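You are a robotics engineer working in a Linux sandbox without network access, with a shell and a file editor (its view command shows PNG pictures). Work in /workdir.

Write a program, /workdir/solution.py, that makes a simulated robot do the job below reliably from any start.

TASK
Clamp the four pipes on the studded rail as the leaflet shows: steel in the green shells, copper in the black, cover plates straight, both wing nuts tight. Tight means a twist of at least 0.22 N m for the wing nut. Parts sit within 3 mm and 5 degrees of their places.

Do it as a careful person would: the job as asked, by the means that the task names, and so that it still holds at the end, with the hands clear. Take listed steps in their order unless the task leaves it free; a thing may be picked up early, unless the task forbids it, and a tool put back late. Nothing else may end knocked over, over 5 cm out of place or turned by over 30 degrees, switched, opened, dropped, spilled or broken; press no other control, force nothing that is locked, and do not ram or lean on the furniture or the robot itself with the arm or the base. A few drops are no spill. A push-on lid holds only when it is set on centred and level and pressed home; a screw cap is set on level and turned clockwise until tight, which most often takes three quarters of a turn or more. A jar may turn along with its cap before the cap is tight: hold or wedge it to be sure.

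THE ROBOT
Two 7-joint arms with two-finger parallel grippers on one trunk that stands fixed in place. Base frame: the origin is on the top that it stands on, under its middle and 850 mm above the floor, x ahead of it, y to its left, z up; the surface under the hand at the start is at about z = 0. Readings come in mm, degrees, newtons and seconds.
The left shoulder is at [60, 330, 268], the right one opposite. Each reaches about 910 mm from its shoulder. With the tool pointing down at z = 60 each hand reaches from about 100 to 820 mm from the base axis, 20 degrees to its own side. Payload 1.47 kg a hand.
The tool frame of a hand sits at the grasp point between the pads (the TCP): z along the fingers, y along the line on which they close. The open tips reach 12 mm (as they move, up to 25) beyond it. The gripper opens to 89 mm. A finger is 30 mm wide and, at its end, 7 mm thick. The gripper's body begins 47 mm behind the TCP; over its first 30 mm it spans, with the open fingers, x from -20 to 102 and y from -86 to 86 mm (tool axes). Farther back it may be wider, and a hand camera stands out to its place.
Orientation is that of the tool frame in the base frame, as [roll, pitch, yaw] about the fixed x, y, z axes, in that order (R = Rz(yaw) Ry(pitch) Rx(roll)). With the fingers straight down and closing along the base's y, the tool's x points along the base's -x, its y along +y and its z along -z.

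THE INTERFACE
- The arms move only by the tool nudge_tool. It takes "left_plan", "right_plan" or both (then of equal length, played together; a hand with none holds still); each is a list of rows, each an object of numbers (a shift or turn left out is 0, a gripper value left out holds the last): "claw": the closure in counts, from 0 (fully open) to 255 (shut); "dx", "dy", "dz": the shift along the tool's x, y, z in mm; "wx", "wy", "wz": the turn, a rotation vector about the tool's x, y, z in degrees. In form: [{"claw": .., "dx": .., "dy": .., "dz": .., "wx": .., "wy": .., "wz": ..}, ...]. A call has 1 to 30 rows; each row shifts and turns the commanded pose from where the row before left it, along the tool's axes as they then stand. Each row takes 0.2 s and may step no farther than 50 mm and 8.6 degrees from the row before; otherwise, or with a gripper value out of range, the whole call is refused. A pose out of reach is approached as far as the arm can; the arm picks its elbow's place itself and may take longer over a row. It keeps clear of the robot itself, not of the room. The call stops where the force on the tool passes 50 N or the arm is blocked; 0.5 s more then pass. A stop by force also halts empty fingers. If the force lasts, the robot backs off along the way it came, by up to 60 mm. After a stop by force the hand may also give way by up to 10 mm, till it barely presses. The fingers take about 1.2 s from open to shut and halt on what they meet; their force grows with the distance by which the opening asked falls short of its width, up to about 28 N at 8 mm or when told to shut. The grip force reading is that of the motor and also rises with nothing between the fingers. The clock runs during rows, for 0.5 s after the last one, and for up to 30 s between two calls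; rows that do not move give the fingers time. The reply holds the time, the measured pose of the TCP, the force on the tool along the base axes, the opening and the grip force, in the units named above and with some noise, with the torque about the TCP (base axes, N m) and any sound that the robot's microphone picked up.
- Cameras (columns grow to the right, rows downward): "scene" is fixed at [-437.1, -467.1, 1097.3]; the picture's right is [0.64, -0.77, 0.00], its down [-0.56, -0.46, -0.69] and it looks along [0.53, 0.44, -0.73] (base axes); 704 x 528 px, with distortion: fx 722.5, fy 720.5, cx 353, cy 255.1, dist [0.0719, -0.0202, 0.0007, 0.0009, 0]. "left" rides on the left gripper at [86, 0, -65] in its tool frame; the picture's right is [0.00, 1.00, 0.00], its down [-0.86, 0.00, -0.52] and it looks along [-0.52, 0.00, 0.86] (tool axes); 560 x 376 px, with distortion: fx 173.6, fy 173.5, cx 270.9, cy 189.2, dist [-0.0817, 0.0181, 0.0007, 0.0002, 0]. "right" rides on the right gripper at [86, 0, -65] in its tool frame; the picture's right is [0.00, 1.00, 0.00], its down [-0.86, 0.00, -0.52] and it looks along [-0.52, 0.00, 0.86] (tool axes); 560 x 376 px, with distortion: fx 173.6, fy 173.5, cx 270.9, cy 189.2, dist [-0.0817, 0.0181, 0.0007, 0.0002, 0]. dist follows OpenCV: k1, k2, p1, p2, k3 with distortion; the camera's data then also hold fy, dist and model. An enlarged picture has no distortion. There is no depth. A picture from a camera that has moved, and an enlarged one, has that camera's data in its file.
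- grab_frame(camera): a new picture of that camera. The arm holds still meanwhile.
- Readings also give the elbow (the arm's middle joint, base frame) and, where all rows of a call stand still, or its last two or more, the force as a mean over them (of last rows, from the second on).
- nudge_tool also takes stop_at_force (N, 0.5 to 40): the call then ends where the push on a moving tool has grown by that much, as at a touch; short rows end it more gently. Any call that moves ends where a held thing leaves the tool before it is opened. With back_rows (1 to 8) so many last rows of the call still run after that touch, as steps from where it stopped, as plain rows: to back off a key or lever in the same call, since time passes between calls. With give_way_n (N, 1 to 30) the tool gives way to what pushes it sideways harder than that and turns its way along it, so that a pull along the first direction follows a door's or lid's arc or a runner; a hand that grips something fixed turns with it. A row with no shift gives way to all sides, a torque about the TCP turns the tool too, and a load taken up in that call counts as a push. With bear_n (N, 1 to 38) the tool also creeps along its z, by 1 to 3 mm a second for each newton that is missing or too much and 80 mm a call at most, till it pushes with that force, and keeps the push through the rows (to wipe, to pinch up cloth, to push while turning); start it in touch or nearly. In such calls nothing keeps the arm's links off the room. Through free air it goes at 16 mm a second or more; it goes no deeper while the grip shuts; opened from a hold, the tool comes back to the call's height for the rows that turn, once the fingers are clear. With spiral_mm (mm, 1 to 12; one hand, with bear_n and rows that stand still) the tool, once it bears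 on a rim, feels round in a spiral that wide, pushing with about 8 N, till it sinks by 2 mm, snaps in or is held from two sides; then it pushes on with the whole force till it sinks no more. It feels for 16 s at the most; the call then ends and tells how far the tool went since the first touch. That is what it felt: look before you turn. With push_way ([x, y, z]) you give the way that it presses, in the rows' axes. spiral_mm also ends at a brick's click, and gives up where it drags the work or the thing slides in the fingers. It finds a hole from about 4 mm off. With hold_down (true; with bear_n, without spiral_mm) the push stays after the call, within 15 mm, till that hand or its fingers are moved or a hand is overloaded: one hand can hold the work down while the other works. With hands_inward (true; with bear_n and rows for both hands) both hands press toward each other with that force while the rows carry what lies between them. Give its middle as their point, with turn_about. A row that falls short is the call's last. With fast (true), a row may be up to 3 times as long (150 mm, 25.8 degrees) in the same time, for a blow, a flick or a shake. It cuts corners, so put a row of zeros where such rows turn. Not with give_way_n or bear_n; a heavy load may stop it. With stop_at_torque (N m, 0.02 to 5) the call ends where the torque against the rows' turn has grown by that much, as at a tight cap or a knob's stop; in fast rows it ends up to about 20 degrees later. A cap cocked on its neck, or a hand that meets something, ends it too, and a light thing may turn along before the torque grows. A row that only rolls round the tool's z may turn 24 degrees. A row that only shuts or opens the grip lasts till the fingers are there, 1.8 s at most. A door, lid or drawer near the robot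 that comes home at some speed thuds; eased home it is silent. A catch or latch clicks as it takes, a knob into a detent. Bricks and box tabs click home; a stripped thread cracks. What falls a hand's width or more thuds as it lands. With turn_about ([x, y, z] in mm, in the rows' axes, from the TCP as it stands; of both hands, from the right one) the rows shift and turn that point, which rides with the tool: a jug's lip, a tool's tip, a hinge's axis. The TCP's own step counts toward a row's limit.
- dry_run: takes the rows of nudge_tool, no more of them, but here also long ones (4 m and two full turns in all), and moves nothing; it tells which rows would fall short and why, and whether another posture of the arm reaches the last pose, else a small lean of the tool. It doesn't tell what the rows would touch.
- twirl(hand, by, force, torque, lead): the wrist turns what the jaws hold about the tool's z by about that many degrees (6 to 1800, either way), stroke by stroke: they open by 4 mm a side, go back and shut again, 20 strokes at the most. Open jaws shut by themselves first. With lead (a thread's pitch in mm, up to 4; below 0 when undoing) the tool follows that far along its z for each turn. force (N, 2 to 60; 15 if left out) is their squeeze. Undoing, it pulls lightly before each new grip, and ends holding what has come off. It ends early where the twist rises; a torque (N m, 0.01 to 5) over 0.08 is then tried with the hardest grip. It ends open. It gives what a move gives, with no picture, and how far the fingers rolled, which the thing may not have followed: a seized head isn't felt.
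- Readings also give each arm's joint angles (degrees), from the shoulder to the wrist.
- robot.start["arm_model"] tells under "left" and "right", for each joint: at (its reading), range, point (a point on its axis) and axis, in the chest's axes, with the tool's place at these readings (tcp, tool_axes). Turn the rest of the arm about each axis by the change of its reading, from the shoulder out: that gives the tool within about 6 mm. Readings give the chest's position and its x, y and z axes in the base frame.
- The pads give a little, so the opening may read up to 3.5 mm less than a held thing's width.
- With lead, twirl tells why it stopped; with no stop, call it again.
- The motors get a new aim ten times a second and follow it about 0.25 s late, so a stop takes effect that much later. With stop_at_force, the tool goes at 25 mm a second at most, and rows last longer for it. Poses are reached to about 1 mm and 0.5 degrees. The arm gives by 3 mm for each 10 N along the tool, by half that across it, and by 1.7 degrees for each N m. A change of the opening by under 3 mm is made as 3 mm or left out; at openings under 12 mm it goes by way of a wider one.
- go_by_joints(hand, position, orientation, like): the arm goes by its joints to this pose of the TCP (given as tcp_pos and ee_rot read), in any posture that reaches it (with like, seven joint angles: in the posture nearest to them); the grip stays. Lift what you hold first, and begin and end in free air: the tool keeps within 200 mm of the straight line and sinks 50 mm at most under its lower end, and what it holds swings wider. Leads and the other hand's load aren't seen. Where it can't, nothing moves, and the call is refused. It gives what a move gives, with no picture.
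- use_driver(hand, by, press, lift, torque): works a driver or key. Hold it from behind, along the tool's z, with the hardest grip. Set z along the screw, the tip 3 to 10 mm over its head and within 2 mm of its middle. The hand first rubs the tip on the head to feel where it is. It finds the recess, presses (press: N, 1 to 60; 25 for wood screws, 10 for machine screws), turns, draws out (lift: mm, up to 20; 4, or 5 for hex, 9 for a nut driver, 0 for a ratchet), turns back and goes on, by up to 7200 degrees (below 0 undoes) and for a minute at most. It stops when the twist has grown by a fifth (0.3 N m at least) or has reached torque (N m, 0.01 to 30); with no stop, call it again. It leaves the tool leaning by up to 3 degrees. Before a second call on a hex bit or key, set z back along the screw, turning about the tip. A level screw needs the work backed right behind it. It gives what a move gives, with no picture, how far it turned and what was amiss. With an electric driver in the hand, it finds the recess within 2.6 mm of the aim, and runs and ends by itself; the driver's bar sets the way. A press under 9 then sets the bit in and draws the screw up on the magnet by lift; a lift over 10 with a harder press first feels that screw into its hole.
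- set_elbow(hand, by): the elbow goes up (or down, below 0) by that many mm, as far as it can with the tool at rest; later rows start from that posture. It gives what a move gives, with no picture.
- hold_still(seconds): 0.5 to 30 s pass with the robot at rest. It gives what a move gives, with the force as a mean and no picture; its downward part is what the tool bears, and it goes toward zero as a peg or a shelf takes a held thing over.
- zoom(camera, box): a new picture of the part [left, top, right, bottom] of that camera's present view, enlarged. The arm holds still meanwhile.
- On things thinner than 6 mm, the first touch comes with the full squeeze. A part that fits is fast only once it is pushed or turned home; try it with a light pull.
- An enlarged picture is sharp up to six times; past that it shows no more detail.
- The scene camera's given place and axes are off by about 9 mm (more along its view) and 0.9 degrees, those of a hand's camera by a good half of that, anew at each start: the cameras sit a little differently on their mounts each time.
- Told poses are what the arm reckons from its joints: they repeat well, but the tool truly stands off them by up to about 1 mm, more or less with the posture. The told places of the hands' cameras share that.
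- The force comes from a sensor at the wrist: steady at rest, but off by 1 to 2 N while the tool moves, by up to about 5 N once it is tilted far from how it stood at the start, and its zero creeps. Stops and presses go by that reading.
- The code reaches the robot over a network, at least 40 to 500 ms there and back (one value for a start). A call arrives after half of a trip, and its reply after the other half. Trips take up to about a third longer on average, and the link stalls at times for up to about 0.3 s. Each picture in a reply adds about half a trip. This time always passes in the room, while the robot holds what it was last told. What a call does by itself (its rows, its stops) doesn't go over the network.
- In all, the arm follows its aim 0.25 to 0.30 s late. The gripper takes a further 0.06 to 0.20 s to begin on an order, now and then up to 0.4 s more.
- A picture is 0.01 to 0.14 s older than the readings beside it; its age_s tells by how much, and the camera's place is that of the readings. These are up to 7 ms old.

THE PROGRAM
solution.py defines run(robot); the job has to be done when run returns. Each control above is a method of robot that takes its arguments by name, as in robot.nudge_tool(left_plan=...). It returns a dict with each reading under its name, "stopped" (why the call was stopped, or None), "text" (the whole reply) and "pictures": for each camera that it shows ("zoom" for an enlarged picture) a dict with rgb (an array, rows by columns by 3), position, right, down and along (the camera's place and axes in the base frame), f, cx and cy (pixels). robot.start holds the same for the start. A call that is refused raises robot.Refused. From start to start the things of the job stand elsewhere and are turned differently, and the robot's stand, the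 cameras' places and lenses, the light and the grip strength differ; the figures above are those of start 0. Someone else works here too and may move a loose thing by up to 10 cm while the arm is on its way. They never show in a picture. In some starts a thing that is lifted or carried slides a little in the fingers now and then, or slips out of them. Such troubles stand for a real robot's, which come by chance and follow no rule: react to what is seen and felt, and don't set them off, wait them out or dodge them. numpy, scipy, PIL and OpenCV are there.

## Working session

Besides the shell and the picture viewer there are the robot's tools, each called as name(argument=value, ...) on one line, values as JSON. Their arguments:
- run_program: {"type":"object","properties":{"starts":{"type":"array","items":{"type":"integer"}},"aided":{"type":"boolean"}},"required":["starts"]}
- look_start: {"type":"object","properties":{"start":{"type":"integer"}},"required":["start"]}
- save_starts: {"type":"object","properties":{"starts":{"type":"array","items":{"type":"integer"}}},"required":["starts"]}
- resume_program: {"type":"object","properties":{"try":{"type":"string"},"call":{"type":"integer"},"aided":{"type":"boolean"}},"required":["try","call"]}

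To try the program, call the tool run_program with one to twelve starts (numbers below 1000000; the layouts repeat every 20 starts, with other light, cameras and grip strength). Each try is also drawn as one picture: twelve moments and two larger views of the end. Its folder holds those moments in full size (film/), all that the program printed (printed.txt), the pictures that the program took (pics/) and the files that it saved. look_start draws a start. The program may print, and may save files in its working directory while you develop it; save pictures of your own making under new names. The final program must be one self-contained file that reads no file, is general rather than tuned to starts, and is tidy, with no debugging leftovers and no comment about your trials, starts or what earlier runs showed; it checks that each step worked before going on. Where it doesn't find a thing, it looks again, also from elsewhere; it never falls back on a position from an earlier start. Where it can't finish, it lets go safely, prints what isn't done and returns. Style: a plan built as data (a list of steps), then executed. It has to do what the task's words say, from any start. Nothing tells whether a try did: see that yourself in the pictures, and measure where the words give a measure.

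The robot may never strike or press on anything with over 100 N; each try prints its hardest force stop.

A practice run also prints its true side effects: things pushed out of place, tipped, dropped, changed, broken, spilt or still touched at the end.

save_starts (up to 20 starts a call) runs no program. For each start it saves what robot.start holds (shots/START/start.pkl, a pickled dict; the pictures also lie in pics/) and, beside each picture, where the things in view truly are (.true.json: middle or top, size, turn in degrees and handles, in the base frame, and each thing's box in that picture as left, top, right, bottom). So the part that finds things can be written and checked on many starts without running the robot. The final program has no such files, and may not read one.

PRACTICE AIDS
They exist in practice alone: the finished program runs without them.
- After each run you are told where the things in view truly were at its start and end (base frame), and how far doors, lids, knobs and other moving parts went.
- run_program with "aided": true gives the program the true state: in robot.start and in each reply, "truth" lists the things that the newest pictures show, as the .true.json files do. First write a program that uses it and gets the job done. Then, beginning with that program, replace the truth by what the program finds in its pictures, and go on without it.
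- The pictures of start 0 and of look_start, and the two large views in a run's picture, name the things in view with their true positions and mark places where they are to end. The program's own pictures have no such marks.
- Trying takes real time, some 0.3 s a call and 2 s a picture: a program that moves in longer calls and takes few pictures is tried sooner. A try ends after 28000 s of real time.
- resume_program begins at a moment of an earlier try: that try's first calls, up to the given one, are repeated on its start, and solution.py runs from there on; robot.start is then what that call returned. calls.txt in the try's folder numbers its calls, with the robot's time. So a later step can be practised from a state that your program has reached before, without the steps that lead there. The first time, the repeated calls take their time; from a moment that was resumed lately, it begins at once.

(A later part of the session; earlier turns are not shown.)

```bash
cd /workdir; cat src/a_head.py src/b_arm.py src/c_shapes.py
```

```text
"""Clamps four pipes on the studded rail, in the order of the leaflet.

The hand cameras find every part by fitting its shape to the picture. Each grip and
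each path is checked against a model of the bench before the arm moves, and each
placed part is measured before the next one is fetched. The job itself is PLAN, at
the end of the file. Lengths are in mm, angles in degrees, poses 4 x 4 matrices.
"""
import contextlib
import heapq
import itertools
from dataclasses import dataclass, field

import cv2
import numpy as np
from scipy.spatial.transform import Rotation


class Trouble(Exception):
    """A step did not go as it should."""


class Misfit(Trouble):
    """A part does not go on where the rail was last found."""


class Impasse(Trouble):
    """No part is known that could be taken for a step."""


class Refusal(Trouble):
    """The robot declined a call, and nothing moved."""


# ---------------------------------------------------------------- poses

def shift(x=0.0, y=0.0, z=0.0):
    pose = np.eye(4)
    pose[:3, 3] = x, y, z
    return pose


def twist(six):
    """The pose given by a shift and a rotation vector."""
    pose = shift(*six[:3])
    pose[:3, :3] = cv2.Rodrigues(np.radians(np.array(six[3:], float)))[0]
    return pose


def turn(x=0.0, y=0.0, z=0.0):
    return twist([0, 0, 0, x, y, z])


def untwist(pose):
    return np.r_[pose[:3, 3], Rotation.from_matrix(pose[:3, :3]).as_rotvec(degrees=True)]


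def inverse(pose):
    back = np.eye(4)
    back[:3, :3] = pose[:3, :3].T
    back[:3, 3] = -pose[:3, 3] @ pose[:3, :3]
    return back


def apply(pose, points):
    """Points carried by a pose, or by each of a stack of poses."""
    moved = np.asarray(points, float) @ np.swapaxes(pose[..., :3, :3], -1, -2)
    return moved + (pose[..., None, :3, 3] if pose.ndim > 2 else pose[:3, 3])


def apart(a, b):
    """The distance and the angle between two poses."""
    six = untwist(inverse(a) @ b)
    return np.linalg.norm(six[:3]), np.linalg.norm(six[3:])


def angle(a, b):
    return np.degrees(np.arccos(np.clip(np.dot(unit(a), unit(b)), -1, 1)))


def unit(vectors):
    vectors = np.asarray(vectors, float)
    return vectors / (np.linalg.norm(vectors, axis=-1, keepdims=True) + 1e-12)


def aligning(a, b):
    """The smallest turn that takes direction a to direction b."""
    return turn(*unit(np.cross(a, b)) * angle(a, b))


UP = np.array([0.0, 0.0, 1.0])
DOWN = turn(y=180)      # the tool pointing down, its camera toward -x
CAMERA = shift(86, 0, -65) @ turn(y=-31.24) @ turn(z=90)      # the hand camera in the tool's frame, as built
HOVER, LIFT = 65.0, 45.0        # how far the tool stands off before it takes a part, and how far it lifts it


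# ---------------------------------------------------------------- room and robot as solids

def box(low, high, frame=np.eye(4)):
    """A solid as its middle's pose and its half sizes."""
    low, high = np.array(low, float), np.array(high, float)
    return frame @ shift(*(low + high) / 2), np.abs(high - low) / 2


def moved(frame, boxes):
    return [(frame @ pose, half) for pose, half in boxes]


def distance_to_boxes(points, boxes):
    """Each point's distance from the nearest box, below 0 inside one."""
    flat = points.reshape(-1, 3).astype(np.float32)
    nearest = np.full(len(flat), 1e3, np.float32)
    for pose, half in boxes:
        back = inverse(pose).astype(np.float32)
        over = np.abs(back[:3, :3] @ flat.T + back[:3, 3:]) - half.astype(np.float32)[:, None]
        outside = np.sqrt((np.maximum(over, 0) ** 2).sum(0))
        nearest = np.minimum(nearest, outside + np.minimum(over.max(0), 0))
    return nearest.reshape(points.shape[:-1])


def distance_between_balls(a, a_radius, b, b_radius):
    """The least gap between two sets of balls, for each of a stack of postures."""
    square = (a ** 2).sum(-1)[..., :, None] + (b ** 2).sum(-1)[..., None, :] - 2 * a @ np.swapaxes(b, -1, -2)
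    return (np.sqrt(np.maximum(square, 0)) - a_radius[:, None] - b_radius).min((-1, -2))


def finger_reach(gap):
    """How far the finger tips stand beyond the tool point at this opening."""
    return np.sqrt(55.0 ** 2 - (gap / 2 - 9) ** 2) - 30.0


def gripper_balls(gap):
    """The gripper as balls (x, y, z, radius) in the tool frame; all but the fingers have a margin."""
    y, z = gap / 2, finger_reach(gap)
    side = [(x, y + 3.3, z - back, 3.4) for x in np.linspace(-12.6, 12.6, 5) for back in (3.4, 10, 18, 27, 36)]
    side += [(x, y + out, z, 0) for x in (-15.5, 15.5) for out in (0, 6.6)]
    side += [(0, y + 7.5, z - 14, 6.5), (0, y + 9, z - 25, 7), (0, y + 12, z - 35, 9),
             (9, y + 11, z - 46, 12), (-9, y + 11, z - 46, 12), (0, y + 19, z - 52, 13),
             (0, y + 26, z - 63, 19.5), (0, y / 2 + 37, z / 2 - 77, 19),
             (0, 14, -69, 23), (0, 30, -69, 23), (0, 22, -92, 32), (0, 12, -118, 40)]
    side += [(84, 6, -78, 14), (96, 6, -79, 15), (91, 6, -89, 14), (-44, 7, -89, 18), (-44, 7, -108, 18), (0, 42, -162, 14)]
    middle = [(0, 0, -69, 23), (0, 0, -150, 45), (70, 0, -95, 12), (55, 0, -106, 12), (40, 0, -117, 12)]
    return np.array(side + [(x, -y, z, r) for x, y, z, r in side] + middle)


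# The right arm, stretched upward, as (link, x, y, z, radius) from its shoulder; the left is its mirror image.
ARM_BALLS = np.array([
    (0, 0, 0, -240, 48), (0, 0, 0, -200, 48), (0, 0, 0, -160, 48), (0, 0, 0, -120, 48), (1, 0, 0, -70, 50),
    (1, 0, 0, 0, 54), (1, 0, 40, 0, 50), (2, 0, 90, 0, 50), (2, 0, 95, 60, 48), (2, 0, 55, 120, 48),
    (2, 0, 0, 170, 48), (3, 0, 0, 240, 50), (3, 52, -20, 293, 50), (4, 52, -85, 293, 46), (4, 15, -85, 340, 44),
    (4, -25, -20, 385, 48), (4, -25, 0, 440, 44), (5, -25, 0, 490, 42), (5, -25, -35, 550, 42),
    (5, -25, -72, 600, 40), (5, -25, -72, 635, 40), (6, -25, -10, 635, 42), (6, -101, 0, 605, 42),
    (6, -101, 0, 650, 42), (6, -101, 0, 700, 42)], float)
MAST_BALLS = np.array([(-10 - 0.33 * h, 0, 120 + h, 32 + 0.02 * h) for h in range(0, 560, 35)]
                      + [(-140, y, 790, 90) for y in (-50, 50)] + [(0, 0, 35, 58)], float)
ROBOT_FEET = [box((-110, -32, 92), (75, 32, 120)),
              *[box((-r, -r, 0), (r, r, top), shift(x, y) @ turn(z=yaw))
                for x, y, r, top in ((0, 0, 42, 90), (60, 330, 47, 12), (60, -330, 47, 12)) for yaw in (0, 30, 60)]]


class Chain:
    """An arm's kinematics, for many postures at once."""

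    def __init__(self, model, chest, mirrored):
        self.limits = np.array(model['range']) - [(0, 0), (0, 0), (0, 0), (-30, 2), (0, 0), (0, 0), (-6, 6)]
        self.points, self.axes = apply(chest, model['point']), unit(model['axis']) @ chest[:3, :3].T
        tool = shift(*model['tcp'])
        tool[:3, :3] = Rotation.from_matrix(np.transpose(model['tool_axes'])).as_matrix()
        upright = self.links(-np.array([model['at']]))[0]
        self.points = np.array([apply(link, point) for link, point in zip(upright, self.points)])
        self.axes = np.array([link[:3, :3] @ axis for link, axis in zip(upright, self.axes)])
        self.tool_at_zero = upright[7] @ chest @ tool
        self.ball_link, self.ball_radius = ARM_BALLS[:, 0].astype(int), ARM_BALLS[:, 4]
        self.ball_centre = self.points[0] + ARM_BALLS[:, 1:4] * (1, -1 if mirrored else 1, 1)

    def links(self, joints):
        poses = np.tile(np.eye(4), (len(joints), 8, 1, 1))
        for i, (axis, point) in enumerate(zip(self.axes, self.points)):
            cross, angles = np.cross(np.eye(3), axis), np.radians(joints[:, i])[:, None, None]
            step = poses[:, i + 1]
            step[:, :3, :3] += np.sin(angles) * cross + (1 - np.cos(angles)) * (cross @ cross)
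            step[:, :3, 3] = point - step[:, :3, :3] @ point
            poses[:, i + 1] = poses[:, i] @ step
        return poses

    def tool(self, joints):
        return self.links(np.array([joints], float))[0, 7] @ self.tool_at_zero

    def balls(self, joints):
        """The arm's ball centres and the tool's poses."""
        links = self.links(joints)
        own = links[:, self.ball_link]
        return (own[..., :3, :3] @ self.ball_centre[..., None])[..., 0] + own[..., :3, 3], links[:, 7] @ self.tool_at_zero

    def solve(self, goal, seeds, rounds=30):
        """From each seed, the nearby posture that puts the tool at the goal, and whether there is one."""
        joints = np.array(seeds, float)
        for _ in range(rounds):
            links = self.links(joints)
            tool = links[:, 7] @ self.tool_at_zero
            spin = Rotation.from_matrix(goal[:3, :3] @ np.swapaxes(tool[:, :3, :3], 1, 2)).as_rotvec()
            error = np.c_[(goal[:3, 3] - tool[:, :3, 3]) / 300, spin]
            size = np.linalg.norm(error, axis=1)
            if size.max() < 1e-4:
                break
            axes = (links[:, :7, :3, :3] @ self.axes[..., None])[..., 0]
            points = (links[:, :7, :3, :3] @ self.points[..., None])[..., 0] + links[:, :7, :3, 3]
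            slopes = np.concatenate([np.cross(axes, tool[:, None, :3, 3] - points) / 300, axes], 2)
            damped = np.swapaxes(slopes, 1, 2) @ slopes + (1e-5 + 0.05 * size ** 2)[:, None, None] * np.eye(6)
            joints += np.degrees(slopes @ np.linalg.solve(damped, error[..., None]))[..., 0]
        middle = self.limits.mean(1)
        return (joints - middle + 180) % 360 - 180 + middle, size < 1e-3

    def slack(self, joints):
        """How far the joint nearest to its end is from it."""
        return np.minimum(joints - self.limits[:, 0], self.limits[:, 1] - joints).min(-1)


# ---------------------------------------------------------------- shapes

def arc(x, y, radius, first=0, last=360, count=25):
    angles = np.radians(np.linspace(first, last, count))[:count - (last - first == 360)]
    return list(np.c_[x + radius * np.cos(angles), y + radius * np.sin(angles)])


def rectangle(x0, y0, x1, y1):
    return [(x0, y0), (x1, y0), (x1, y1), (x0, y1)]


class Prism:
    """An outline drawn out along its frame's z, from low to high."""
    CELL = 0.25

    def __init__(self, outline, low, high, frame=np.eye(4)):
        outline = np.array(outline, float)
        if cv2.contourArea(outline.astype(np.float32), True) < 0:
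            outline = outline[::-1]
        self.low, self.high, self.frame = low, high, frame
        self.rings = [apply(frame, np.c_[outline, np.full(len(outline), z)]) for z in (low, high)]
        self.origin = outline.min(0) - 1
        self.mask = np.zeros(((np.ptp(outline, axis=0) + 2) / self.CELL).astype(int)[::-1], np.uint8)
        cv2.fillPoly(self.mask, [np.round((outline - self.origin) / self.CELL).astype(np.int32)], 1)

    def holds(self, points):
        local = apply(inverse(self.frame), points.reshape(-1, 3))
        cell = np.clip((local[:, :2] - self.origin) / self.CELL + 0.5, 0, np.array(self.mask.shape[::-1]) - 1).astype(int)
        within = (self.mask[cell[:, 1], cell[:, 0]] > 0) & (local[:, 2] > self.low) & (local[:, 2] < self.high)
        return within.reshape(points.shape[:-1])

    def edges(self):
        """Each edge as its ends, the normals of the two faces that meet there, and whether it is sharp."""
        (lower, upper), axis = self.rings, self.frame[:3, 2]
        sides = unit(np.cross(np.roll(lower, -1, 0) - lower, axis))
        for i, side in enumerate(sides):
            following = (i + 1) % len(sides)
            yield lower[i], lower[following], side, -axis, True
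            yield upper[i], upper[following], side, axis, True
            yield lower[i], upper[i], side, sides[i - 1], angle(side, sides[i - 1]) > 50


class Shape:
    """Prisms put together, and further edges on them."""

    def __init__(self, prisms, edges=(), spacing=1.5):
        self.prisms, self.spacing = prisms, spacing
        samples = []
        for a, b, first, second, sharp in [edge for prism in prisms for edge in prism.edges()] + list(edges):
            count = max(1, round(np.linalg.norm(b - a) / spacing))
            samples += [np.r_[a + (b - a) * (i + 0.5) / count, unit(b - a), first, second, sharp] for i in range(count)]
        samples = np.array(samples, float)
        samples = samples[~self.holds(samples[:, :3] + 0.5 * unit(samples[:, 6:9] + samples[:, 9:12]))]
        self.points, self.ways, self.first, self.second = np.split(samples[:, :12], 4, 1)
        self.sharp = samples[:, 12] > 0
        self.corners = np.vstack([ring for prism in prisms for ring in prism.rings] or [self.points])
        self.half = np.abs(self.corners).max(0)
        scatter = np.random.default_rng(0).uniform(-self.half, self.half, (300, 3))
        self.filling = scatter[self.holds(scatter)]

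    def holds(self, points):
        return np.any([np.zeros(points.shape[:-1], bool)] + [prism.holds(points) for prism in self.prisms], 0)


def mark(outline, z, facing, closed=True):
    """The edges of an outline on a level face that looks up (1) or down (-1)."""
    line = np.array([(x, y, z) for x, y in outline + outline[:closed]], float)
    return [(a, b, facing * UP, facing * UP, True) for a, b in zip(line, line[1:])]


def bore(radius, half_depth, middle=0.0):
    """The two mouths of a hole along z."""
    return [edge for side in (1, -1) for edge in mark(arc(0, 0, radius, count=17), middle + side * half_depth, side)]


UPRIGHT = turn(x=90)    # the frame of an outline in x and z


def shell_shape(length, height, groove_x, groove_radius):
    top = height / 2
    rim = np.degrees(np.arcsin(0.5 / groove_radius))
    grooves = [p for x in (groove_x, -groove_x) for p in arc(x, top + 0.5, groove_radius, -rim, rim - 180, 13)]
    outline = [(-length / 2, top), (-length / 2, -top), (length / 2, -top), (length / 2, top)] + grooves
    return Shape([Prism(outline, -15, 15, UPRIGHT)], bore(5.2, top))


def nut_shape():
    wing = np.array([(7.3, 1.3), (12, 2.6), (19.5, 10.3), (20.4, 12.8), (19.8, 17.5), (18.5, 20), (16, 20.9),
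                     (12.2, 20), (11, 18.8), (7.3, 10.5)]) - (0, 10.45)
    return Shape([Prism(arc(0, 0, 8), -10.45, 0.05)] + [Prism(wing * (side, 1), -1.9, 1.9, UPRIGHT) for side in (1, -1)],
                 bore(4.1, 5.25, -5.2), spacing=1.0)


# ---------------------------------------------------------------- parts and the ways to hold them

@dataclass(eq=False)
class Grip:
    pose: np.ndarray        # the tool in the part's frame
    width: float
    cost: float
    final: bool             # whether the part may be mounted in this grip
    up: np.ndarray = None   # for a grip that suits only one way of lying, the part's upward direction then


def list_grips(shape, axis, width, headings, offsets, depths, final=True, middle=0.0, risk=0.0):
    """The grips that close along one of the shape's axes, without meeting anything wider."""
    closing = np.eye(3)[axis]
    others = np.delete(np.arange(3), axis)
    grid = middle * closing[None]
    for other in others:
        steps = np.arange(-shape.half[other] + 0.25, shape.half[other], 0.5 if shape.half[other] < 25 else 1.0)
        grid = (grid[:, None] + np.outer(steps, np.eye(3)[other])).reshape(-1, 3)
    faces = [grid[shape.holds(grid + side * closing * (width / 2 - 0.3))] for side in (1, -1)]
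    wider = grid[shape.holds(grid + closing * (width / 2 + 1)) | shape.holds(grid - closing * (width / 2 + 1))]
    for heading, offset, depth in itertools.product(headings, offsets, depths):
        along = twist([0, 0, 0, *closing * heading])[:3, :3] @ -np.eye(3)[others[1]]
        across = np.cross(closing, along)
        under = [face[np.abs(face @ across - offset) < 15] for face in faces]
        if min(map(len, under)) == 0:
            continue
        tip = max((face @ along).min() for face in under) + depth
        held = min((face[face @ along < tip] for face in under), key=len)
        if ((np.abs(wider @ across - offset) < 17) & (wider @ along < tip + 1)).any() or tip - (grid @ along).min() > 55:
            continue
        bite = np.minimum(tip - held @ along, 16 - np.abs(held @ across - offset))
        cost = 8 / min(bite.max(), 7.5) + 4 / (np.ptp(held @ across) + 4) + np.linalg.norm(held.mean(0)) / 20 + abs(offset) / 20
        cost += 0.3 * max(9 - bite.max(), 0) * final
        for side in (1, -1):
            pose = shift(*middle * closing + offset * across + (tip - finger_reach(width)) * along)
            pose[:3, :3] = np.transpose([side * across, side * closing, along])
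            yield Grip(pose, width, cost + risk + 0.4 * (width > 50) + (width > 75), final)


@dataclass(eq=False)
class Kind:
    name: str
    colour: str
    shape: Shape
    grips: list
    rests: list             # the turns in which it can lie
    twins: list             # the turns that leave it as it was
    count: int = 2
    homes: tuple = ()       # where the board has places for it
    cap_tint: tuple = ()    # for a pipe, the weights of red, green and blue that bring out its caps
    solids: list = None
    overreach: float = 0.0  # how far the fingers may reach below it, so that it is let go that much above its seat
    grain: float = 2.0      # the mesh of the coarse search
    trials: int = 5         # how many of its best matches are fitted closely
    least: float = 0.3      # the least quality of a true fit

    def __post_init__(self):
        half, self.is_pipe = self.shape.half, bool(self.cap_tint)
        self.yaw_step = 180 / np.ceil(0.9 * half[0] / self.grain)
        self.solids = self.solids or [box(-half, half)]
        radius = max(half.min(), 6.0)
        spans = np.maximum(half - radius, 0)
        places = [np.linspace(-span, span, int(np.ceil(1.5 * span / radius)) + 1) for span in spans]
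        self.balls = np.array([(*centre, radius * 1.2) for centre in itertools.product(*places)])


ALL_ROUND, HALF_TURN = range(0, 360, 15), [np.eye(4), turn(z=180)]


def shell_kind(colour, *sizes):
    shape = shell_shape(*sizes)
    grips = [grip for axis in range(3) for grip in list_grips(
        shape, axis, 2 * shape.half[axis], ALL_ROUND, (0, 10, -10, 22, -22), (5.2, 6.6, 9, 12, 17))]
    return Kind(colour + ' shell', colour, shape, grips, [np.eye(4), turn(x=180), turn(x=90), turn(y=90)], HALF_TURN, 4)


def shows_cap(grip):
    """Whether the camera sees a pipe's near end before the fingers go in."""
    eye = grip.pose @ shift(z=-HOVER) @ CAMERA
    return angle(eye[:3, 2], (110 * np.sign(grip.pose[0, 0]), 0, 0) - eye[:3, 3]) < 43


def pipe_kind(metal, diameter, slots, cap_tint):
    radius = diameter / 2
    shape = Shape([Prism(arc(0, 0, radius), -110, 110, turn(y=90))], spacing=2.5)
    offsets = [side * offset for side in (1, -1) for offset in (15, 30, 55, 80, 100)] + [0]
    grips = list(filter(shows_cap, list_grips(shape, 1, diameter, (0, 15, -15, 30, -30), offsets, (8, 10))))
    half = np.array([110, radius * 0.95, radius * 0.35])
    return Kind(metal + ' pipe', metal, shape, grips, [np.eye(4)], HALF_TURN, homes=[(55, y, 20 + radius) for y in slots],
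                cap_tint=cap_tint, solids=[box(-half, half, turn(x=roll)) for roll in range(0, 180, 45)], least=0.2)


def plate_kind():
    shape = Shape([Prism(rectangle(-33, -15, 33, 15), -2.5, 2.5)], bore(4.5, 2.5))
    headings = [face + lean for face in (0, 180) for lean in (0, 10, -10, 20, -20)]
    grips = [grip for axis in (0, 1) for grip in list_grips(shape, axis, 2 * shape.half[axis], headings, (0, 10, -10), (3.7, 4.6, 9))]
    return Kind('cover plate', 'steel', shape, grips, [np.eye(4)], HALF_TURN + [turn(x=180), turn(y=180)],
                homes=[(155, -265, 23), (155, -330, 23)], overreach=5, least=0.4)


def wing_end_grips(shape):
    """Grips on the ends of a lying nut's wings, so deep that they also catch a wing that has sunk to the ground."""
    leans = (0, 23, 0.0), (0, 15, 0.2), (0, 7, 0.4), (15, 6, 4.0), (30, 2, 4.0), (45, 0, 4.0), (60, -2, 4.3)
    for tilt, twin, side, camera, (lean, beyond, cost) in itertools.product((90, 120), HALF_TURN, (0, 180), (90, -90), leans):
        nut = turn(x=tilt) @ twin
        ground = shift(0, apply(nut, (0, 0, 4))[1], apply(nut, shape.corners)[:, 2].min() + 0.7)
        corner = turn(z=side) @ shift(y=beyond) @ turn(x=-lean) @ shift(0, -15.5, finger_reach(40.8))
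        yield Grip(inverse(nut) @ ground @ corner @ turn(z=camera) @ DOWN, 40.8, cost, False, nut[2, :3])


def nut_kind():
    shape = nut_shape()
    grips = [*list_grips(shape, 1, 3.8, (0,), (0,), (9,)), *wing_end_grips(shape),
             *list_grips(shape, 1, 3.8, range(-60, 61, 15), (0, 10, -10), (6, 9), final=False),
             *list_grips(shape, 0, 40.8, ALL_ROUND, (0, 7, -7, 10, -10, 13, -13), (4.5, 6, 7.5), final=False, risk=3),
             *list_grips(shape, 2, 10.5, ALL_ROUND, (0, 8, -8, 12, -12), (3, 4.6), final=False, middle=-5.2),
             *list_grips(shape, 2, 20.9, ALL_ROUND, (0, 6, -6), (6, 8, 12), final=False, risk=4)]
    rests = [np.eye(4), turn(x=120)] + [turn(y=roll) @ turn(x=90) for roll in (0, 17, -17)]
    return Kind('wing nut', 'brass', shape, grips, rests, HALF_TURN, grain=1.2, trials=8,
                solids=[box((-8, -8, -10.5), (8, 8, 0)), box((-20.4, -2, -7), (20.4, 2, 10.5))])


GREEN, BLACK = shell_kind('green', 82, 18, 24, 12.7), shell_kind('black', 68, 14.5, 20, 9.2)
STEEL, COPPER = pipe_kind('steel', 25, (245, 301), (1.5, 0.5, -2)), pipe_kind('copper', 18, (354, 404), (2, -4, 2))
PLATE, NUT = plate_kind(), nut_kind()


@dataclass(eq=False)
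class Part:
    kind: Kind
    pose: np.ndarray
    placed: bool = False
    shunned: list = field(default_factory=list)     # the grips that have failed on it

    def solids(self):
        return moved(self.pose, self.kind.solids)


# ---------------------------------------------------------------- the fixture, seen from the middle of the rail's foot

STUD_Y, STUD_TIP, BOARD_TOP, SEAT = 62.5, 196.0, 12.0, 116.0
TABLE = box((-1000, -2000, -100), (2000, 2000, 0))
BOARD = box((-105, -425, 0), (285, 417, BOARD_TOP))
BOARD_SHAPE = Shape([Prism(rectangle(-105, -425, 285, 417), 0, BOARD_TOP)], spacing=6)
BLOCKS = [box((130, y - 12, 0), (180, y + 12, 21)) for y in (-265, -330)]
RACK_BARS = [box((x - 9, 224, 0), (x + 9, 422, 20)) for x in (-12, 122)]
SUPPORTS = [BOARD, *BLOCKS, *RACK_BARS]
SPOTS = [(x, y, BOARD_TOP) for x, y in ((190, -340), (-20, -330), (-30, -150), (-110, 20), (72, 0), (55, 325), (-130, 200), (70, -500))]


def rail_shape():
    """The rail's top, with its middle at the height of the seats."""
    studs = [Prism(arc(0, y, 4), 0, STUD_TIP - SEAT) for y in (-STUD_Y, STUD_Y)]
    plates = [Prism(rectangle(-42, y - 20, 42, y + 20), -3, 0) for y in (-STUD_Y, STUD_Y)]
    marks = mark(arc(0, 0, 9.5), -3, 1)
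    for side in (1, -1):
        marks += mark([(-7, 40 * side), (-7, 27 * side), (7, 27 * side), (7, 40 * side)], -3, 1, closed=False)
        marks += mark([(-40, 100 * side), (40, 100 * side)], -3, 1, closed=False)
    return Shape(studs + plates, marks)


def finger_shape(gap):
    """The outer edges of the fingers' ends as the hand's camera sees them, in the tool's frame."""
    x, y, z = np.eye(3)
    edges = [((16, 6.63, -5), (16, 6.63, -28), x, y), ((16, 2.5, -3.35), (16, 6, -3.35), x, z),
             ((10, 0.4, -1.15), (-10, 0.4, -1.15), -y, z), ((-16.15, 0.4, -5), (-16.15, 0.4, -23), -y, -x),
             ((5.1, 13.5, -11), (5.1, 13.5, -28), x, y), ((5.1, 9.5, -9.5), (5.1, 12.5, -9.5), x, z)]
    tip = np.array([0.75, gap / 2, finger_reach(gap)])
    return Shape([], [((tip + a) * side, (tip + b) * side, first * side, second * side, False)
                      for a, b, first, second in edges for side in ((1, 1, 1), (1, -1, 1))], spacing=0.6)


RAIL = rail_shape()
RAIL_SOLIDS = [box((-50, -100, 0), (50, 100, SEAT)), *[box((-4, y - 4, SEAT), (4, y + 4, STUD_TIP)) for y in (-STUD_Y, STUD_Y)],
               *[box((-30, y - 20, SEAT), (30, y + 20, 121)) for y in (-STUD_Y, STUD_Y)]]
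FLAT_FIXTURE = [BOARD, *BLOCKS, *moved(shift(z=11), RACK_BARS)]
TALL_FIXTURE = [
    *[box((95, y - 7, 0), (285, y + 7, 66)) for y in (-196, 196)], box((95, -210, 62), (285, 210, 74)),
    box((0, -212, -14), (302, 212, 1), shift(96, 0, 73) @ turn(y=-60)), box((170, -140, 62), (275, 140, 280)),
    box((314, -900, 0), (450, 900, 101)), box((450, -1500, 0), (600, 1500, 1500)),
    box((-80, -900, 0), (90, -530, 25)), box((-150, -900, 0), (450, -605, 80)), box((-150, -900, 0), (450, -640, 260)),
    box((5, 523, 0), (50, 900, 30)), box((-150, 550, 0), (50, 900, 55)), box((-150, 575, 0), (85, 900, 70)),
    box((85, 640, 0), (450, 900, 260))]
LEAFLET_RIM = box((90, -215, 60), (100, 215, 76))       # edges that show this near to it are not to be trusted
UNSEEN = [box((150, -900, 0), (900, 900, 210)), box((440, -900, 0), (900, 900, 335))]      # kept clear of until the board is found
```

```bash
cd /workdir; cat src/d_hand.py src/e1_view.py
```

```text
# ---------------------------------------------------------------- arms

GAPS, CLAWS = [0, 4, 7.9, 18.8, 30, 37, 54.1, 71.9, 88.8], [255, 245, 230, 200, 170, 150, 100, 50, 0]
WIDE_OPEN = GAPS[-1]
JOINT_WEIGHTS = np.array([1.0, 1.0, 0.8, 0.8, 0.6, 0.6, 0.35])
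USUAL_POSTURE = np.array([0.0, -20.0, 0.0, 120.0, 0.0, 80.0, 0.0])
SCATTER = np.random.default_rng(0).normal(0, 1, (32, 7))
PARKED = np.array([56.0, -36.0, -50.0, 98.0, -27.0, 105.0, 0.0])
SELF_MARGIN = 26.0      # nearer to itself than this, the robot swerves or stalls
FIXED_BY_HABIT = np.array([0.2, 0.4, 0.4, 0.2, 0.5, 0.3, 0.0])


def between(a, b, count):
    """Poses on the straight way from a to b, without a itself."""
    six = untwist(inverse(a) @ b)
    return [a @ twist(six * (i + 1) / count) for i in range(count)]


def row(way=(0, 0, 0), spin=(0, 0, 0)):
    return dict(zip(('dx', 'dy', 'dz', 'wx', 'wy', 'wz'), map(float, (*way, *spin))))


class Cell:
    """The robot and what it knows of the bench."""

    def __init__(self, robot):
        self.robot, self.reading = robot, robot.start
        self.random = np.random.default_rng(0)
        self.board, self.rail, self.parts = None, None, []
        self.last_seen = {}     # for a kind, where one of its parts went missing
        self.eyes = {}          # for a spot on the bench, from where it was last looked at
        self.pushes = []        # from where and which way parts have been pushed
        self.hands = [Hand(self, side) for side in ('right', 'left')]

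    def call(self, control, **arguments):
        try:
            reply = getattr(self.robot, control)(**arguments)
        except self.robot.Refused as refusal:
            raise Refusal(f'{control} was refused: {refusal}') from refusal
        if 'left_tcp_pos' in reply:
            self.reading = reply
        return reply

    def count(self, kind):
        return sum(part.kind is kind for part in self.parts)

    def lose(self, part):
        self.parts.remove(part)
        self.last_seen[part.kind] = np.r_[part.pose[:2, 3], BOARD_TOP]

    def screens(self, *without):
        """What may hide a part: the tall things on the bench, and the parts that are not carried."""
        if self.board is None:
            return ROBOT_FEET + UNSEEN
        absent = [*without, *(hand.load for hand in self.hands)]
        return (ROBOT_FEET + moved(self.board, TALL_FIXTURE) + moved(self.rail, RAIL_SOLIDS)
                + [solid for part in self.parts if part not in absent for solid in part.solids()])

    def solids(self, without=None):
        """All that stands on the bench."""
        return [TABLE] + ([] if self.board is None else moved(self.board, FLAT_FIXTURE)) + self.screens(without)

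    def robot_solids(self):
        """The mast and the arms up to their wrists, roughly."""
        balls = [np.c_[hand.chain.balls(hand.joints[None])[0][0], hand.chain.ball_radius][:-5] for hand in self.hands]
        return [(shift(*ball[:3]), np.full(3, 0.85 * ball[3])) for ball in np.vstack([*balls, MAST_BALLS])]

    def ground(self, points):
        """The height of what lies under each point."""
        local = apply(inverse(self.board), points)[..., :2]
        return np.max([(pose[2, 3] + half[2]) * (np.abs(local - pose[:2, 3]) < half[:2] - 2).all(-1) for pose, half in SUPPORTS], 0)


class Hand:
    """An arm with its gripper."""

    def __init__(self, cell, side):
        self.cell, self.side = cell, side
        start = cell.robot.start
        self.chain = Chain(start['arm_model'][side], shift(*start['chest position']), side == 'left')
        self.aim, self.camera = self.pose, CAMERA
        self.bias = np.eye(4)       # how this arm finds the rail, compared with the right one
        self.load, self.load_pose = None, None      # the part in the fingers, and its pose in the tool's frame
        self.load_origin, self.load_seen = None, None       # where it was taken, and how it last showed; None once it has turned

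    def read(self, name):
        return np.array(self.cell.reading[f'{self.side}_{name}'], float)

    @property
    def pose(self):
        pose = shift(*self.read('tcp_pos'))
        pose[:3, :3] = Rotation.from_euler('xyz', self.read('ee_rot'), degrees=True).as_matrix()
        return pose

    @property
    def joints(self):
        return self.read('joint angles')

    @property
    def gap(self):
        return float(self.read('finger_gap'))

    @property
    def other(self):
        return next(hand for hand in self.cell.hands if hand is not self)

    def body(self):
        """The gripper and its load as balls in the tool's frame."""
        balls = gripper_balls(self.gap)
        if self.load:
            carried = self.load.kind.balls
            balls = np.vstack([balls, np.c_[apply(self.load_pose, carried[:, :3]), carried[:, 3]]])
        return balls

    def balls(self, joints, body):
        """The arm and a body on its tool, for each posture, as centres and radii."""
        arm, tools = self.chain.balls(joints)
        return np.concatenate([arm, apply(tools, body[:, :3])], 1), np.r_[self.chain.ball_radius, body[:, 3]]

    def room(self, joints, body, other_joints=PARKED, without=None):
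        """For each posture, how much room the arm has from the bench, and from the mast, the other arm and itself."""
        centres, radii = self.balls(joints, body)
        its_centres, its_radii = self.other.balls(other_joints[None], self.other.body())
        link = np.r_[self.chain.ball_link, np.full(len(body), 7)]
        moving, far, near = link > 1, link > 4, link < 3
        robot = np.min([distance_between_balls(centres, radii, its_centres[0], its_radii),
                        distance_between_balls(centres[:, moving], radii[moving], MAST_BALLS[:, :3], MAST_BALLS[:, 3]),
                        distance_between_balls(centres[:, far], radii[far], centres[:, near], radii[near])], 0)
        bench = (distance_to_boxes(centres[:, moving], self.cell.solids(without)) - radii[moving]).min(1)
        return bench, robot - SELF_MARGIN

    def postures(self, poses, body, margin=0.0, like=None, without=None):
        """Costs and postures at the first pose from which the tool can go on through the others, best first."""
        like = self.joints if like is None else like
        seeds = np.vstack([like, PARKED, self.joints + 30 * SCATTER[:10], USUAL_POSTURE + 45 * SCATTER])
        first, able = self.chain.solve(poses[0], seeds)
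        first = joints = first[able & (self.chain.slack(first) > 8)]
        worst = np.full(len(first), 50.0)
        for pose in poses:
            if not len(first):
                return []
            following, able = self.chain.solve(pose, joints)
            bench, robot = self.room(following, body, without=without)
            ease = np.minimum(robot - margin / 2, 2 * self.chain.slack(following) - 16)
            able &= (np.abs(following - joints).max(1) < 60) & (ease > 0) & (bench > margin)
            first, joints, worst = first[able], following[able], np.minimum(worst, ease)[able]
        cost = (np.linalg.norm((first - like) * JOINT_WEIGHTS, axis=1) / 2 + 3000 / (worst + 8)
                + np.linalg.norm((first - USUAL_POSTURE) * FIXED_BY_HABIT, axis=1))
        found = []
        for i in np.argsort(cost):
            if all(np.abs(first[i] - joints).max() > 12 for _, joints in found):
                found.append((cost[i], first[i]))
        return found

    def route(self, goal, margin):
        """Postures that lead to the goal along free, straight ways in the joints; None if none is found."""
        body, nodes, known = self.body(), [self.joints, goal], {}
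        ends = np.minimum(np.min(self.room(np.array(nodes), body, self.other.joints), 0) - 1, margin)
        end_points = self.chain.balls(np.array(nodes))[1][:, :3, 3]

        def free(joints):
            away = np.linalg.norm(self.chain.balls(joints)[1][:, None, :3, 3] - end_points, axis=2)
            return np.min(self.room(joints, body, self.other.joints), 0) > np.minimum((ends + 0.15 * away).min(1), margin)

        def way_is_free(i, j):
            if (i, j) not in known:
                count = int(np.abs((nodes[i] - nodes[j]) * JOINT_WEIGHTS).max() / 1.5) + 3
                known[i, j] = known[j, i] = free(np.linspace(nodes[i], nodes[j], count)).all()
            return known[i, j]

        for spread in (None, 0, 50, 80, 120, 200):
            if spread is not None:
                extra = self.way_points(nodes[0], goal, spread)
                nodes += list(extra[free(extra)]) if len(extra) else []
            lengths = np.linalg.norm((np.array(nodes)[:, None] - np.array(nodes)) * JOINT_WEIGHTS, axis=2) + 15
            queue, reached = [(0.0, 0.0, [0])], set()
            while queue:
                _, length, path = heapq.heappop(queue)
                if path[-1] in reached or (len(path) > 1 and not way_is_free(*path[-2:])):
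                    continue
                if path[-1] == 1:
                    return [nodes[i] for i in path]
                reached.add(path[-1])
                for i in set(range(len(nodes))) - reached:
                    total = length + lengths[path[-1], i]
                    heapq.heappush(queue, (total + lengths[i, 1] * (i != 1), total, path + [i]))
        return None

    def way_points(self, start, goal, spread):
        """Postures between two others, with the tool raised, and scattered by so many mm."""
        found, random = [], self.cell.random
        for share, rise in itertools.product((0, 0, 0.33, 0.67, 1, 1), (20, 70, 160, 280)):
            seed = start + share * (goal - start) + random.normal(0, spread / 8, 7)
            joints, able = self.chain.solve(shift(*random.normal(0, spread, 2), rise) @ self.chain.tool(seed), [seed], 10)
            found += list(joints[able & (self.chain.slack(joints) > 8)])
        return np.unique(found, axis=0)

    def travel(self, poses, like=None):
        """Goes through free air to the first pose, in a posture that suits the others too."""
        self.other.park()
        self.go_to([joints for _, joints in self.postures(poses, gripper_balls(self.gap), like=like)[:4]])

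    def park(self):
        if np.abs(self.joints - PARKED).max() > 10:
            self.go_to([PARKED])

    def go_to(self, postures):
        """Takes up the first of these postures to which there is a free way."""
        for margin, joints in itertools.product((18.0, 6.0), postures):
            if way := self.route(joints, margin):
                for start, end in zip(way, way[1:]):
                    self.swing(start, end)
                return
        raise Trouble(f'the {self.side} arm finds no free way')

    def swing(self, start, end):
        """Goes straight in the joints, in stages that keep the tool near its own straight line and that the robot accepts."""
        points, goal = self.chain.balls(np.linspace(start, end, 9))[1][:, :3, 3], self.chain.tool(end)
        bulge = np.linalg.norm(points - np.linspace(points[0], points[-1], 9), axis=1).max()
        if bulge < 120 and points[:, 2].min() > points[[0, -1], 2].min() - 30:
            with contextlib.suppress(Refusal):
                angles = Rotation.from_matrix(goal[:3, :3]).as_euler('xyz', degrees=True)
                return self.arrive(self.move('go_by_joints', hand=self.side, position=goal[:3, 3].tolist(),
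                                             orientation=angles.tolist(), like=end.tolist()), goal)
        if np.abs(end - start).max() < 20:
            return self.glide(goal)
        self.swing(start, (start + end) / 2)
        self.swing((start + end) / 2, end)

    def move(self, control, **arguments):
        """Makes a move, tells why it stopped, if it did, and minds that the load is still held."""
        gap = self.gap
        stopped = self.cell.call(control, **arguments)['stopped']
        self.aim = self.pose
        if part := self.load:
            part.pose = self.pose @ self.load_pose
            if 'left the tool' in str(stopped) or self.gap < max(gap - 6, gap / 2):
                self.cell.call('hold_still', seconds=1.5)
                self.load_seen = None
                if self.gap > 1.5:
                    raise Trouble(f'the {part.kind.name} has turned in the fingers')
                self.load = None
                self.cell.lose(part)
                raise Trouble(f'the {part.kind.name} slipped out of the fingers')
        return stopped

    def arrive(self, stopped, goal):
        distance, degrees = apart(goal, self.pose)
        if stopped or distance > 4 or degrees > 3:
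            raise Trouble(f'the {self.side} arm did not get there: {stopped or "it fell short"}')
        self.aim = goal

    def nudge(self, rows, **options):
        return self.move('nudge_tool', **{f'{self.side}_plan': rows}, **options)

    def rows(self, goal, step):
        distance, degrees = apart(self.aim, goal)
        poses = [self.aim] + between(self.aim, goal, int(np.clip(max(distance / step, degrees / 7), 0, 29)) + 1)
        return [row(*np.split(untwist(inverse(a) @ b), 2)) for a, b in zip(poses, poses[1:])]

    def glide(self, goal, step=25.0):
        """Goes straight to a pose."""
        self.arrive(self.nudge(self.rows(goal, step)), goal)

    def approach(self, goal):
        """Goes straight to a pose that is near to things, ready to stop at a touch."""
        self.arrive(self.nudge(self.rows(goal, 5), stop_at_force=7), goal)

    def retreat(self, goal):
        """Goes straight toward a pose in free air, as far as the arm can."""
        self.nudge(self.rows(goal, 20))

    def feel(self, goal, force=4.0, step=4.0):
        """Goes slowly toward a pose, and tells whether a touch ended the way."""
        touched = bool(self.nudge(self.rows(goal, step), stop_at_force=force))
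        if not touched:
            self.aim = goal
        return touched

    def press(self, force, rows, way=-UP, **options):
        """Bears down, or another way, through these rows."""
        return self.nudge(rows, bear_n=force, push_way=(way @ self.aim[:3, :3]).tolist(), **options)

    def claw(self, closure):
        aim = self.aim
        if not self.nudge([{'claw': closure}]):
            self.aim = aim

    def open(self, gap):
        self.load = None
        if abs(gap - self.gap) > 2:
            self.claw(round(float(np.interp(gap, GAPS, CLAWS))))

    def shut(self):
        self.claw(255)


# ---------------------------------------------------------------- pictures

BINS = 8                # the directions into which edges are sorted


def blur(image, sigma):
    return cv2.GaussianBlur(image, (0, 0), sigma)


def sample(image, pixels):
    flat = pixels.reshape(1, -1, 2) if pixels.ndim == 2 else pixels
    values = cv2.remap(image, flat.astype(np.float32), None, cv2.INTER_LINEAR, borderMode=cv2.BORDER_REPLICATE)
    return values[0] if pixels.ndim == 2 else values


class View:
    """An enlarged picture from a hand's camera."""

    def __init__(self, picture, hand):
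        self.hand, self.tool, self.gap = hand, hand.pose, hand.gap
        self.rgb, self.focal, self.centre = picture['rgb'], picture['f'], np.array([picture['cx'], picture['cy']])
        self.size = np.array(self.rgb.shape[1::-1])
        self.smooth = blur(self.rgb.astype(np.float32), 1.0)
        self.tone = np.log(self.smooth + 30)
        self.cache = {}
        self.robot = self.fingers() + hand.cell.robot_solids()

    @property
    def camera(self):
        return self.tool @ self.hand.camera

    def pixels(self, points):
        """Where points of the camera's frame show."""
        return points[..., :2] / np.maximum(points[..., 2:], 1.0) * self.focal + self.centre

    def where(self, points):
        """Where points of the base frame show."""
        return self.pixels(apply(inverse(self.camera), points))

    def shows(self, pixels, border=2):
        return ((pixels > border) & (pixels < self.size - 1 - border)).all(-1)

    def point(self, pixel, height):
        """The point at this height that shows at a pixel."""
        ray = self.camera[:3, :3] @ np.r_[(pixel - self.centre) / self.focal, 1]
        return self.camera[:3, 3] + ray * (height - self.camera[2, 3]) / ray[2]

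    def scale(self, point):
        """Pixels for each mm at a point of the base frame."""
        return self.focal / max(apply(inverse(self.camera), point)[2], 1.0)

    def likeness(self, colour):
        """How much each pixel looks like a colour, from 0 to 1."""
        if colour not in self.cache:
            self.cache[colour] = colour_likeness(self.smooth, colour)
        return self.cache[colour]

    def edges(self):
        """For each direction, how clearly a sharp edge runs across it at each pixel, from 0 to 1."""
        if 'edges' not in self.cache:
            across, down = (cv2.Sobel(self.tone, cv2.CV_32F, *order) / 8 for order in ((1, 0), (0, 1)))
            xx, xy, yy = (blur((a * b).sum(2), 0.7) for a, b in ((across, across), (across, down), (down, down)))
            grain = np.sqrt(np.percentile(xx + yy, 30))
            maps = []
            for heading in np.arange(BINS) * np.pi / BINS:
                c, s = np.cos(heading), np.sin(heading)
                power = np.maximum(xx * c * c + 2 * xy * c * s + yy * s * s, 0).astype(np.float32)
                ridge = np.maximum(np.sqrt(power) - 0.8 * blur(np.sqrt(power), 3.5) - grain, 0)
                maps.append(np.minimum(ridge / 0.025, 1) * (power / (xx + yy + 1e-9)) ** 2)
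            self.cache['edges'] = np.array(maps, np.float32)
        return self.cache['edges']

    def fingers(self):
        """The fingers as solids."""
        y, z = self.gap / 2, finger_reach(self.gap)
        pieces = [((-16.5, y, -40), (16.5, y + 7, z)), ((-7, y, -40), (7, y + 14, z - 8)), ((-20, y - 2, -60), (22, y + 30, z - 36))]
        return [box(np.multiply(low, (1, side, 1)), np.multiply(high, (1, side, 1)), self.tool) for low, high in pieces for side in (1, -1)]


def colour_likeness(rgb, colour):
    red, green, blue = np.moveaxis(rgb, -1, 0) + 8
    light = rgb.mean(-1) + 8
    warmth = (red - blue) / (red + blue)
    if colour == 'green':
        likeness = ((green - np.maximum(red, blue)) / green - 0.06) / 0.12
    elif colour == 'black':
        likeness = np.minimum((0.75 - light / np.percentile(light, 70)) / 0.2, (0.24 - np.abs(warmth)) / 0.08)
        likeness = np.minimum(likeness, 1 - colour_likeness(rgb, 'green'))
    elif colour == 'brass':
        likeness = np.minimum((warmth - 0.1) / 0.1, (green / red - 0.6) / 0.1)
    elif colour == 'copper':
        likeness = np.minimum((warmth - 0.1) / 0.1, (0.75 - green / red) / 0.1)
    elif colour == 'wood':
        likeness = (warmth - 0.15) / 0.15
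    else:
        likeness = np.minimum((0.22 - np.abs(warmth)) / 0.1, 1 - colour_likeness(rgb, 'green'))
    return np.clip(likeness, 0, 1).astype(np.float32)


def hidden_by(solids, eye, points):
    """Which points one of the solids hides from the eye."""
    hidden = np.zeros(len(points), bool)
    for pose, half in solids:
        back = inverse(pose)
        start = apply(back, eye)
        ways = apply(back, points) - start + 1e-9
        first, second = (-half - start) / ways, (half - start) / ways
        enter, leave = np.minimum(first, second).max(1), np.maximum(first, second).min(1)
        hidden |= (enter < leave) & (leave > 0) & (enter < 1 - 1.5 / np.linalg.norm(ways, axis=1))
    return hidden


def in_the_way(view, solids, point, radius):
    """The solids that may hide something within a radius of a point."""
    return [(pose, half) for pose, half in solids if hidden_by([(pose, half + radius)], view.camera[:3, 3], point[None])[0]]


def snap(hand, points, margin):
    """A view that holds these points of the base frame, with a margin round them."""
    lens = hand.cell.robot.start['pictures'][hand.side]
    size = np.array(lens['rgb'].shape[1::-1], float)
    local = apply(inverse(hand.pose @ hand.camera), np.reshape(points, (-1, 3)))
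    local = (local[:, None] + margin * np.array([(1, 0, 0), (-1, 0, 0), (0, 1, 0), (0, -1, 0)])).reshape(-1, 3)
    local[:, :2] = np.clip(local[:, :2] / np.maximum(local[:, 2:], 1), -1.7, 1.7)
    local[:, 2] = 1
    matrix = np.array([[lens['f'], 0, lens['cx']], [0, lens['fy'], lens['cy']], [0, 0, 1]])
    raw = cv2.projectPoints(local, np.zeros(3), np.zeros(3), matrix, np.array(lens['dist'], float))[0][:, 0]
    half = size / 2 * np.clip((np.ptp(raw, axis=0) / size).max(), 1 / 6, 0.9)
    middle = np.clip((raw.min(0) + raw.max(0)) / 2, half, size - half)
    frame = np.round(np.r_[middle - half, middle + half]).astype(int).tolist()
    return View(hand.cell.call('zoom', camera=hand.side, box=frame)['pictures']['zoom'], hand)


def sight_poses(hand, point, distance, slants, unlike, solids):
    """Tool poses from which the camera sees a point freely, with their costs, the nearest first."""
    options = []
    for yaw, bearing, slant in itertools.product(range(0, 360, 30), (0, 45, -45, 90, -90), slants):
        way = apply(turn(z=yaw + bearing) @ turn(y=-slant), UP)
        tool = turn(z=yaw) @ DOWN
        tool[:3, 3] = point + distance * way - apply(tool, hand.camera[:3, 3])
        if unlike is None or angle(way, unlike - point) > 28:
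            options.append((sum(apart(hand.pose, tool)) + 3 * (slant - slants[0]) ** 2 / 10 + abs(bearing), tool, way))
    costs, tools, ways = map(np.array, zip(*options))
    reaches = np.arange(45, distance, 15.0)
    hidden = np.maximum(30 * (1 - reaches / distance) - distance_to_boxes(point + reaches[:, None] * ways[:, None], solids), 0).max(1)
    costs += 30 * hidden
    free = finger_room(solids, tools, [hand.gap]) > 25
    return [(costs[i], tools[i]) for i in np.argsort(costs) if free[i]]


def go_to_see(cell, point, distance, slants, unlike=None, without=None):
    """Takes a camera to a clear sight of a point, from another side than `unlike`; returns its hand, or None."""
    for hand in cell.hands[::-1] if point[1] > 300 else cell.hands:
        for _, tool in sight_poses(hand, point, distance, slants, unlike, cell.solids(without))[:25]:
            if postures := hand.postures([tool], hand.body(), margin=24):
                with contextlib.suppress(Trouble):
                    hand.travel([tool], postures[0][1])
                    return hand
    return None
```

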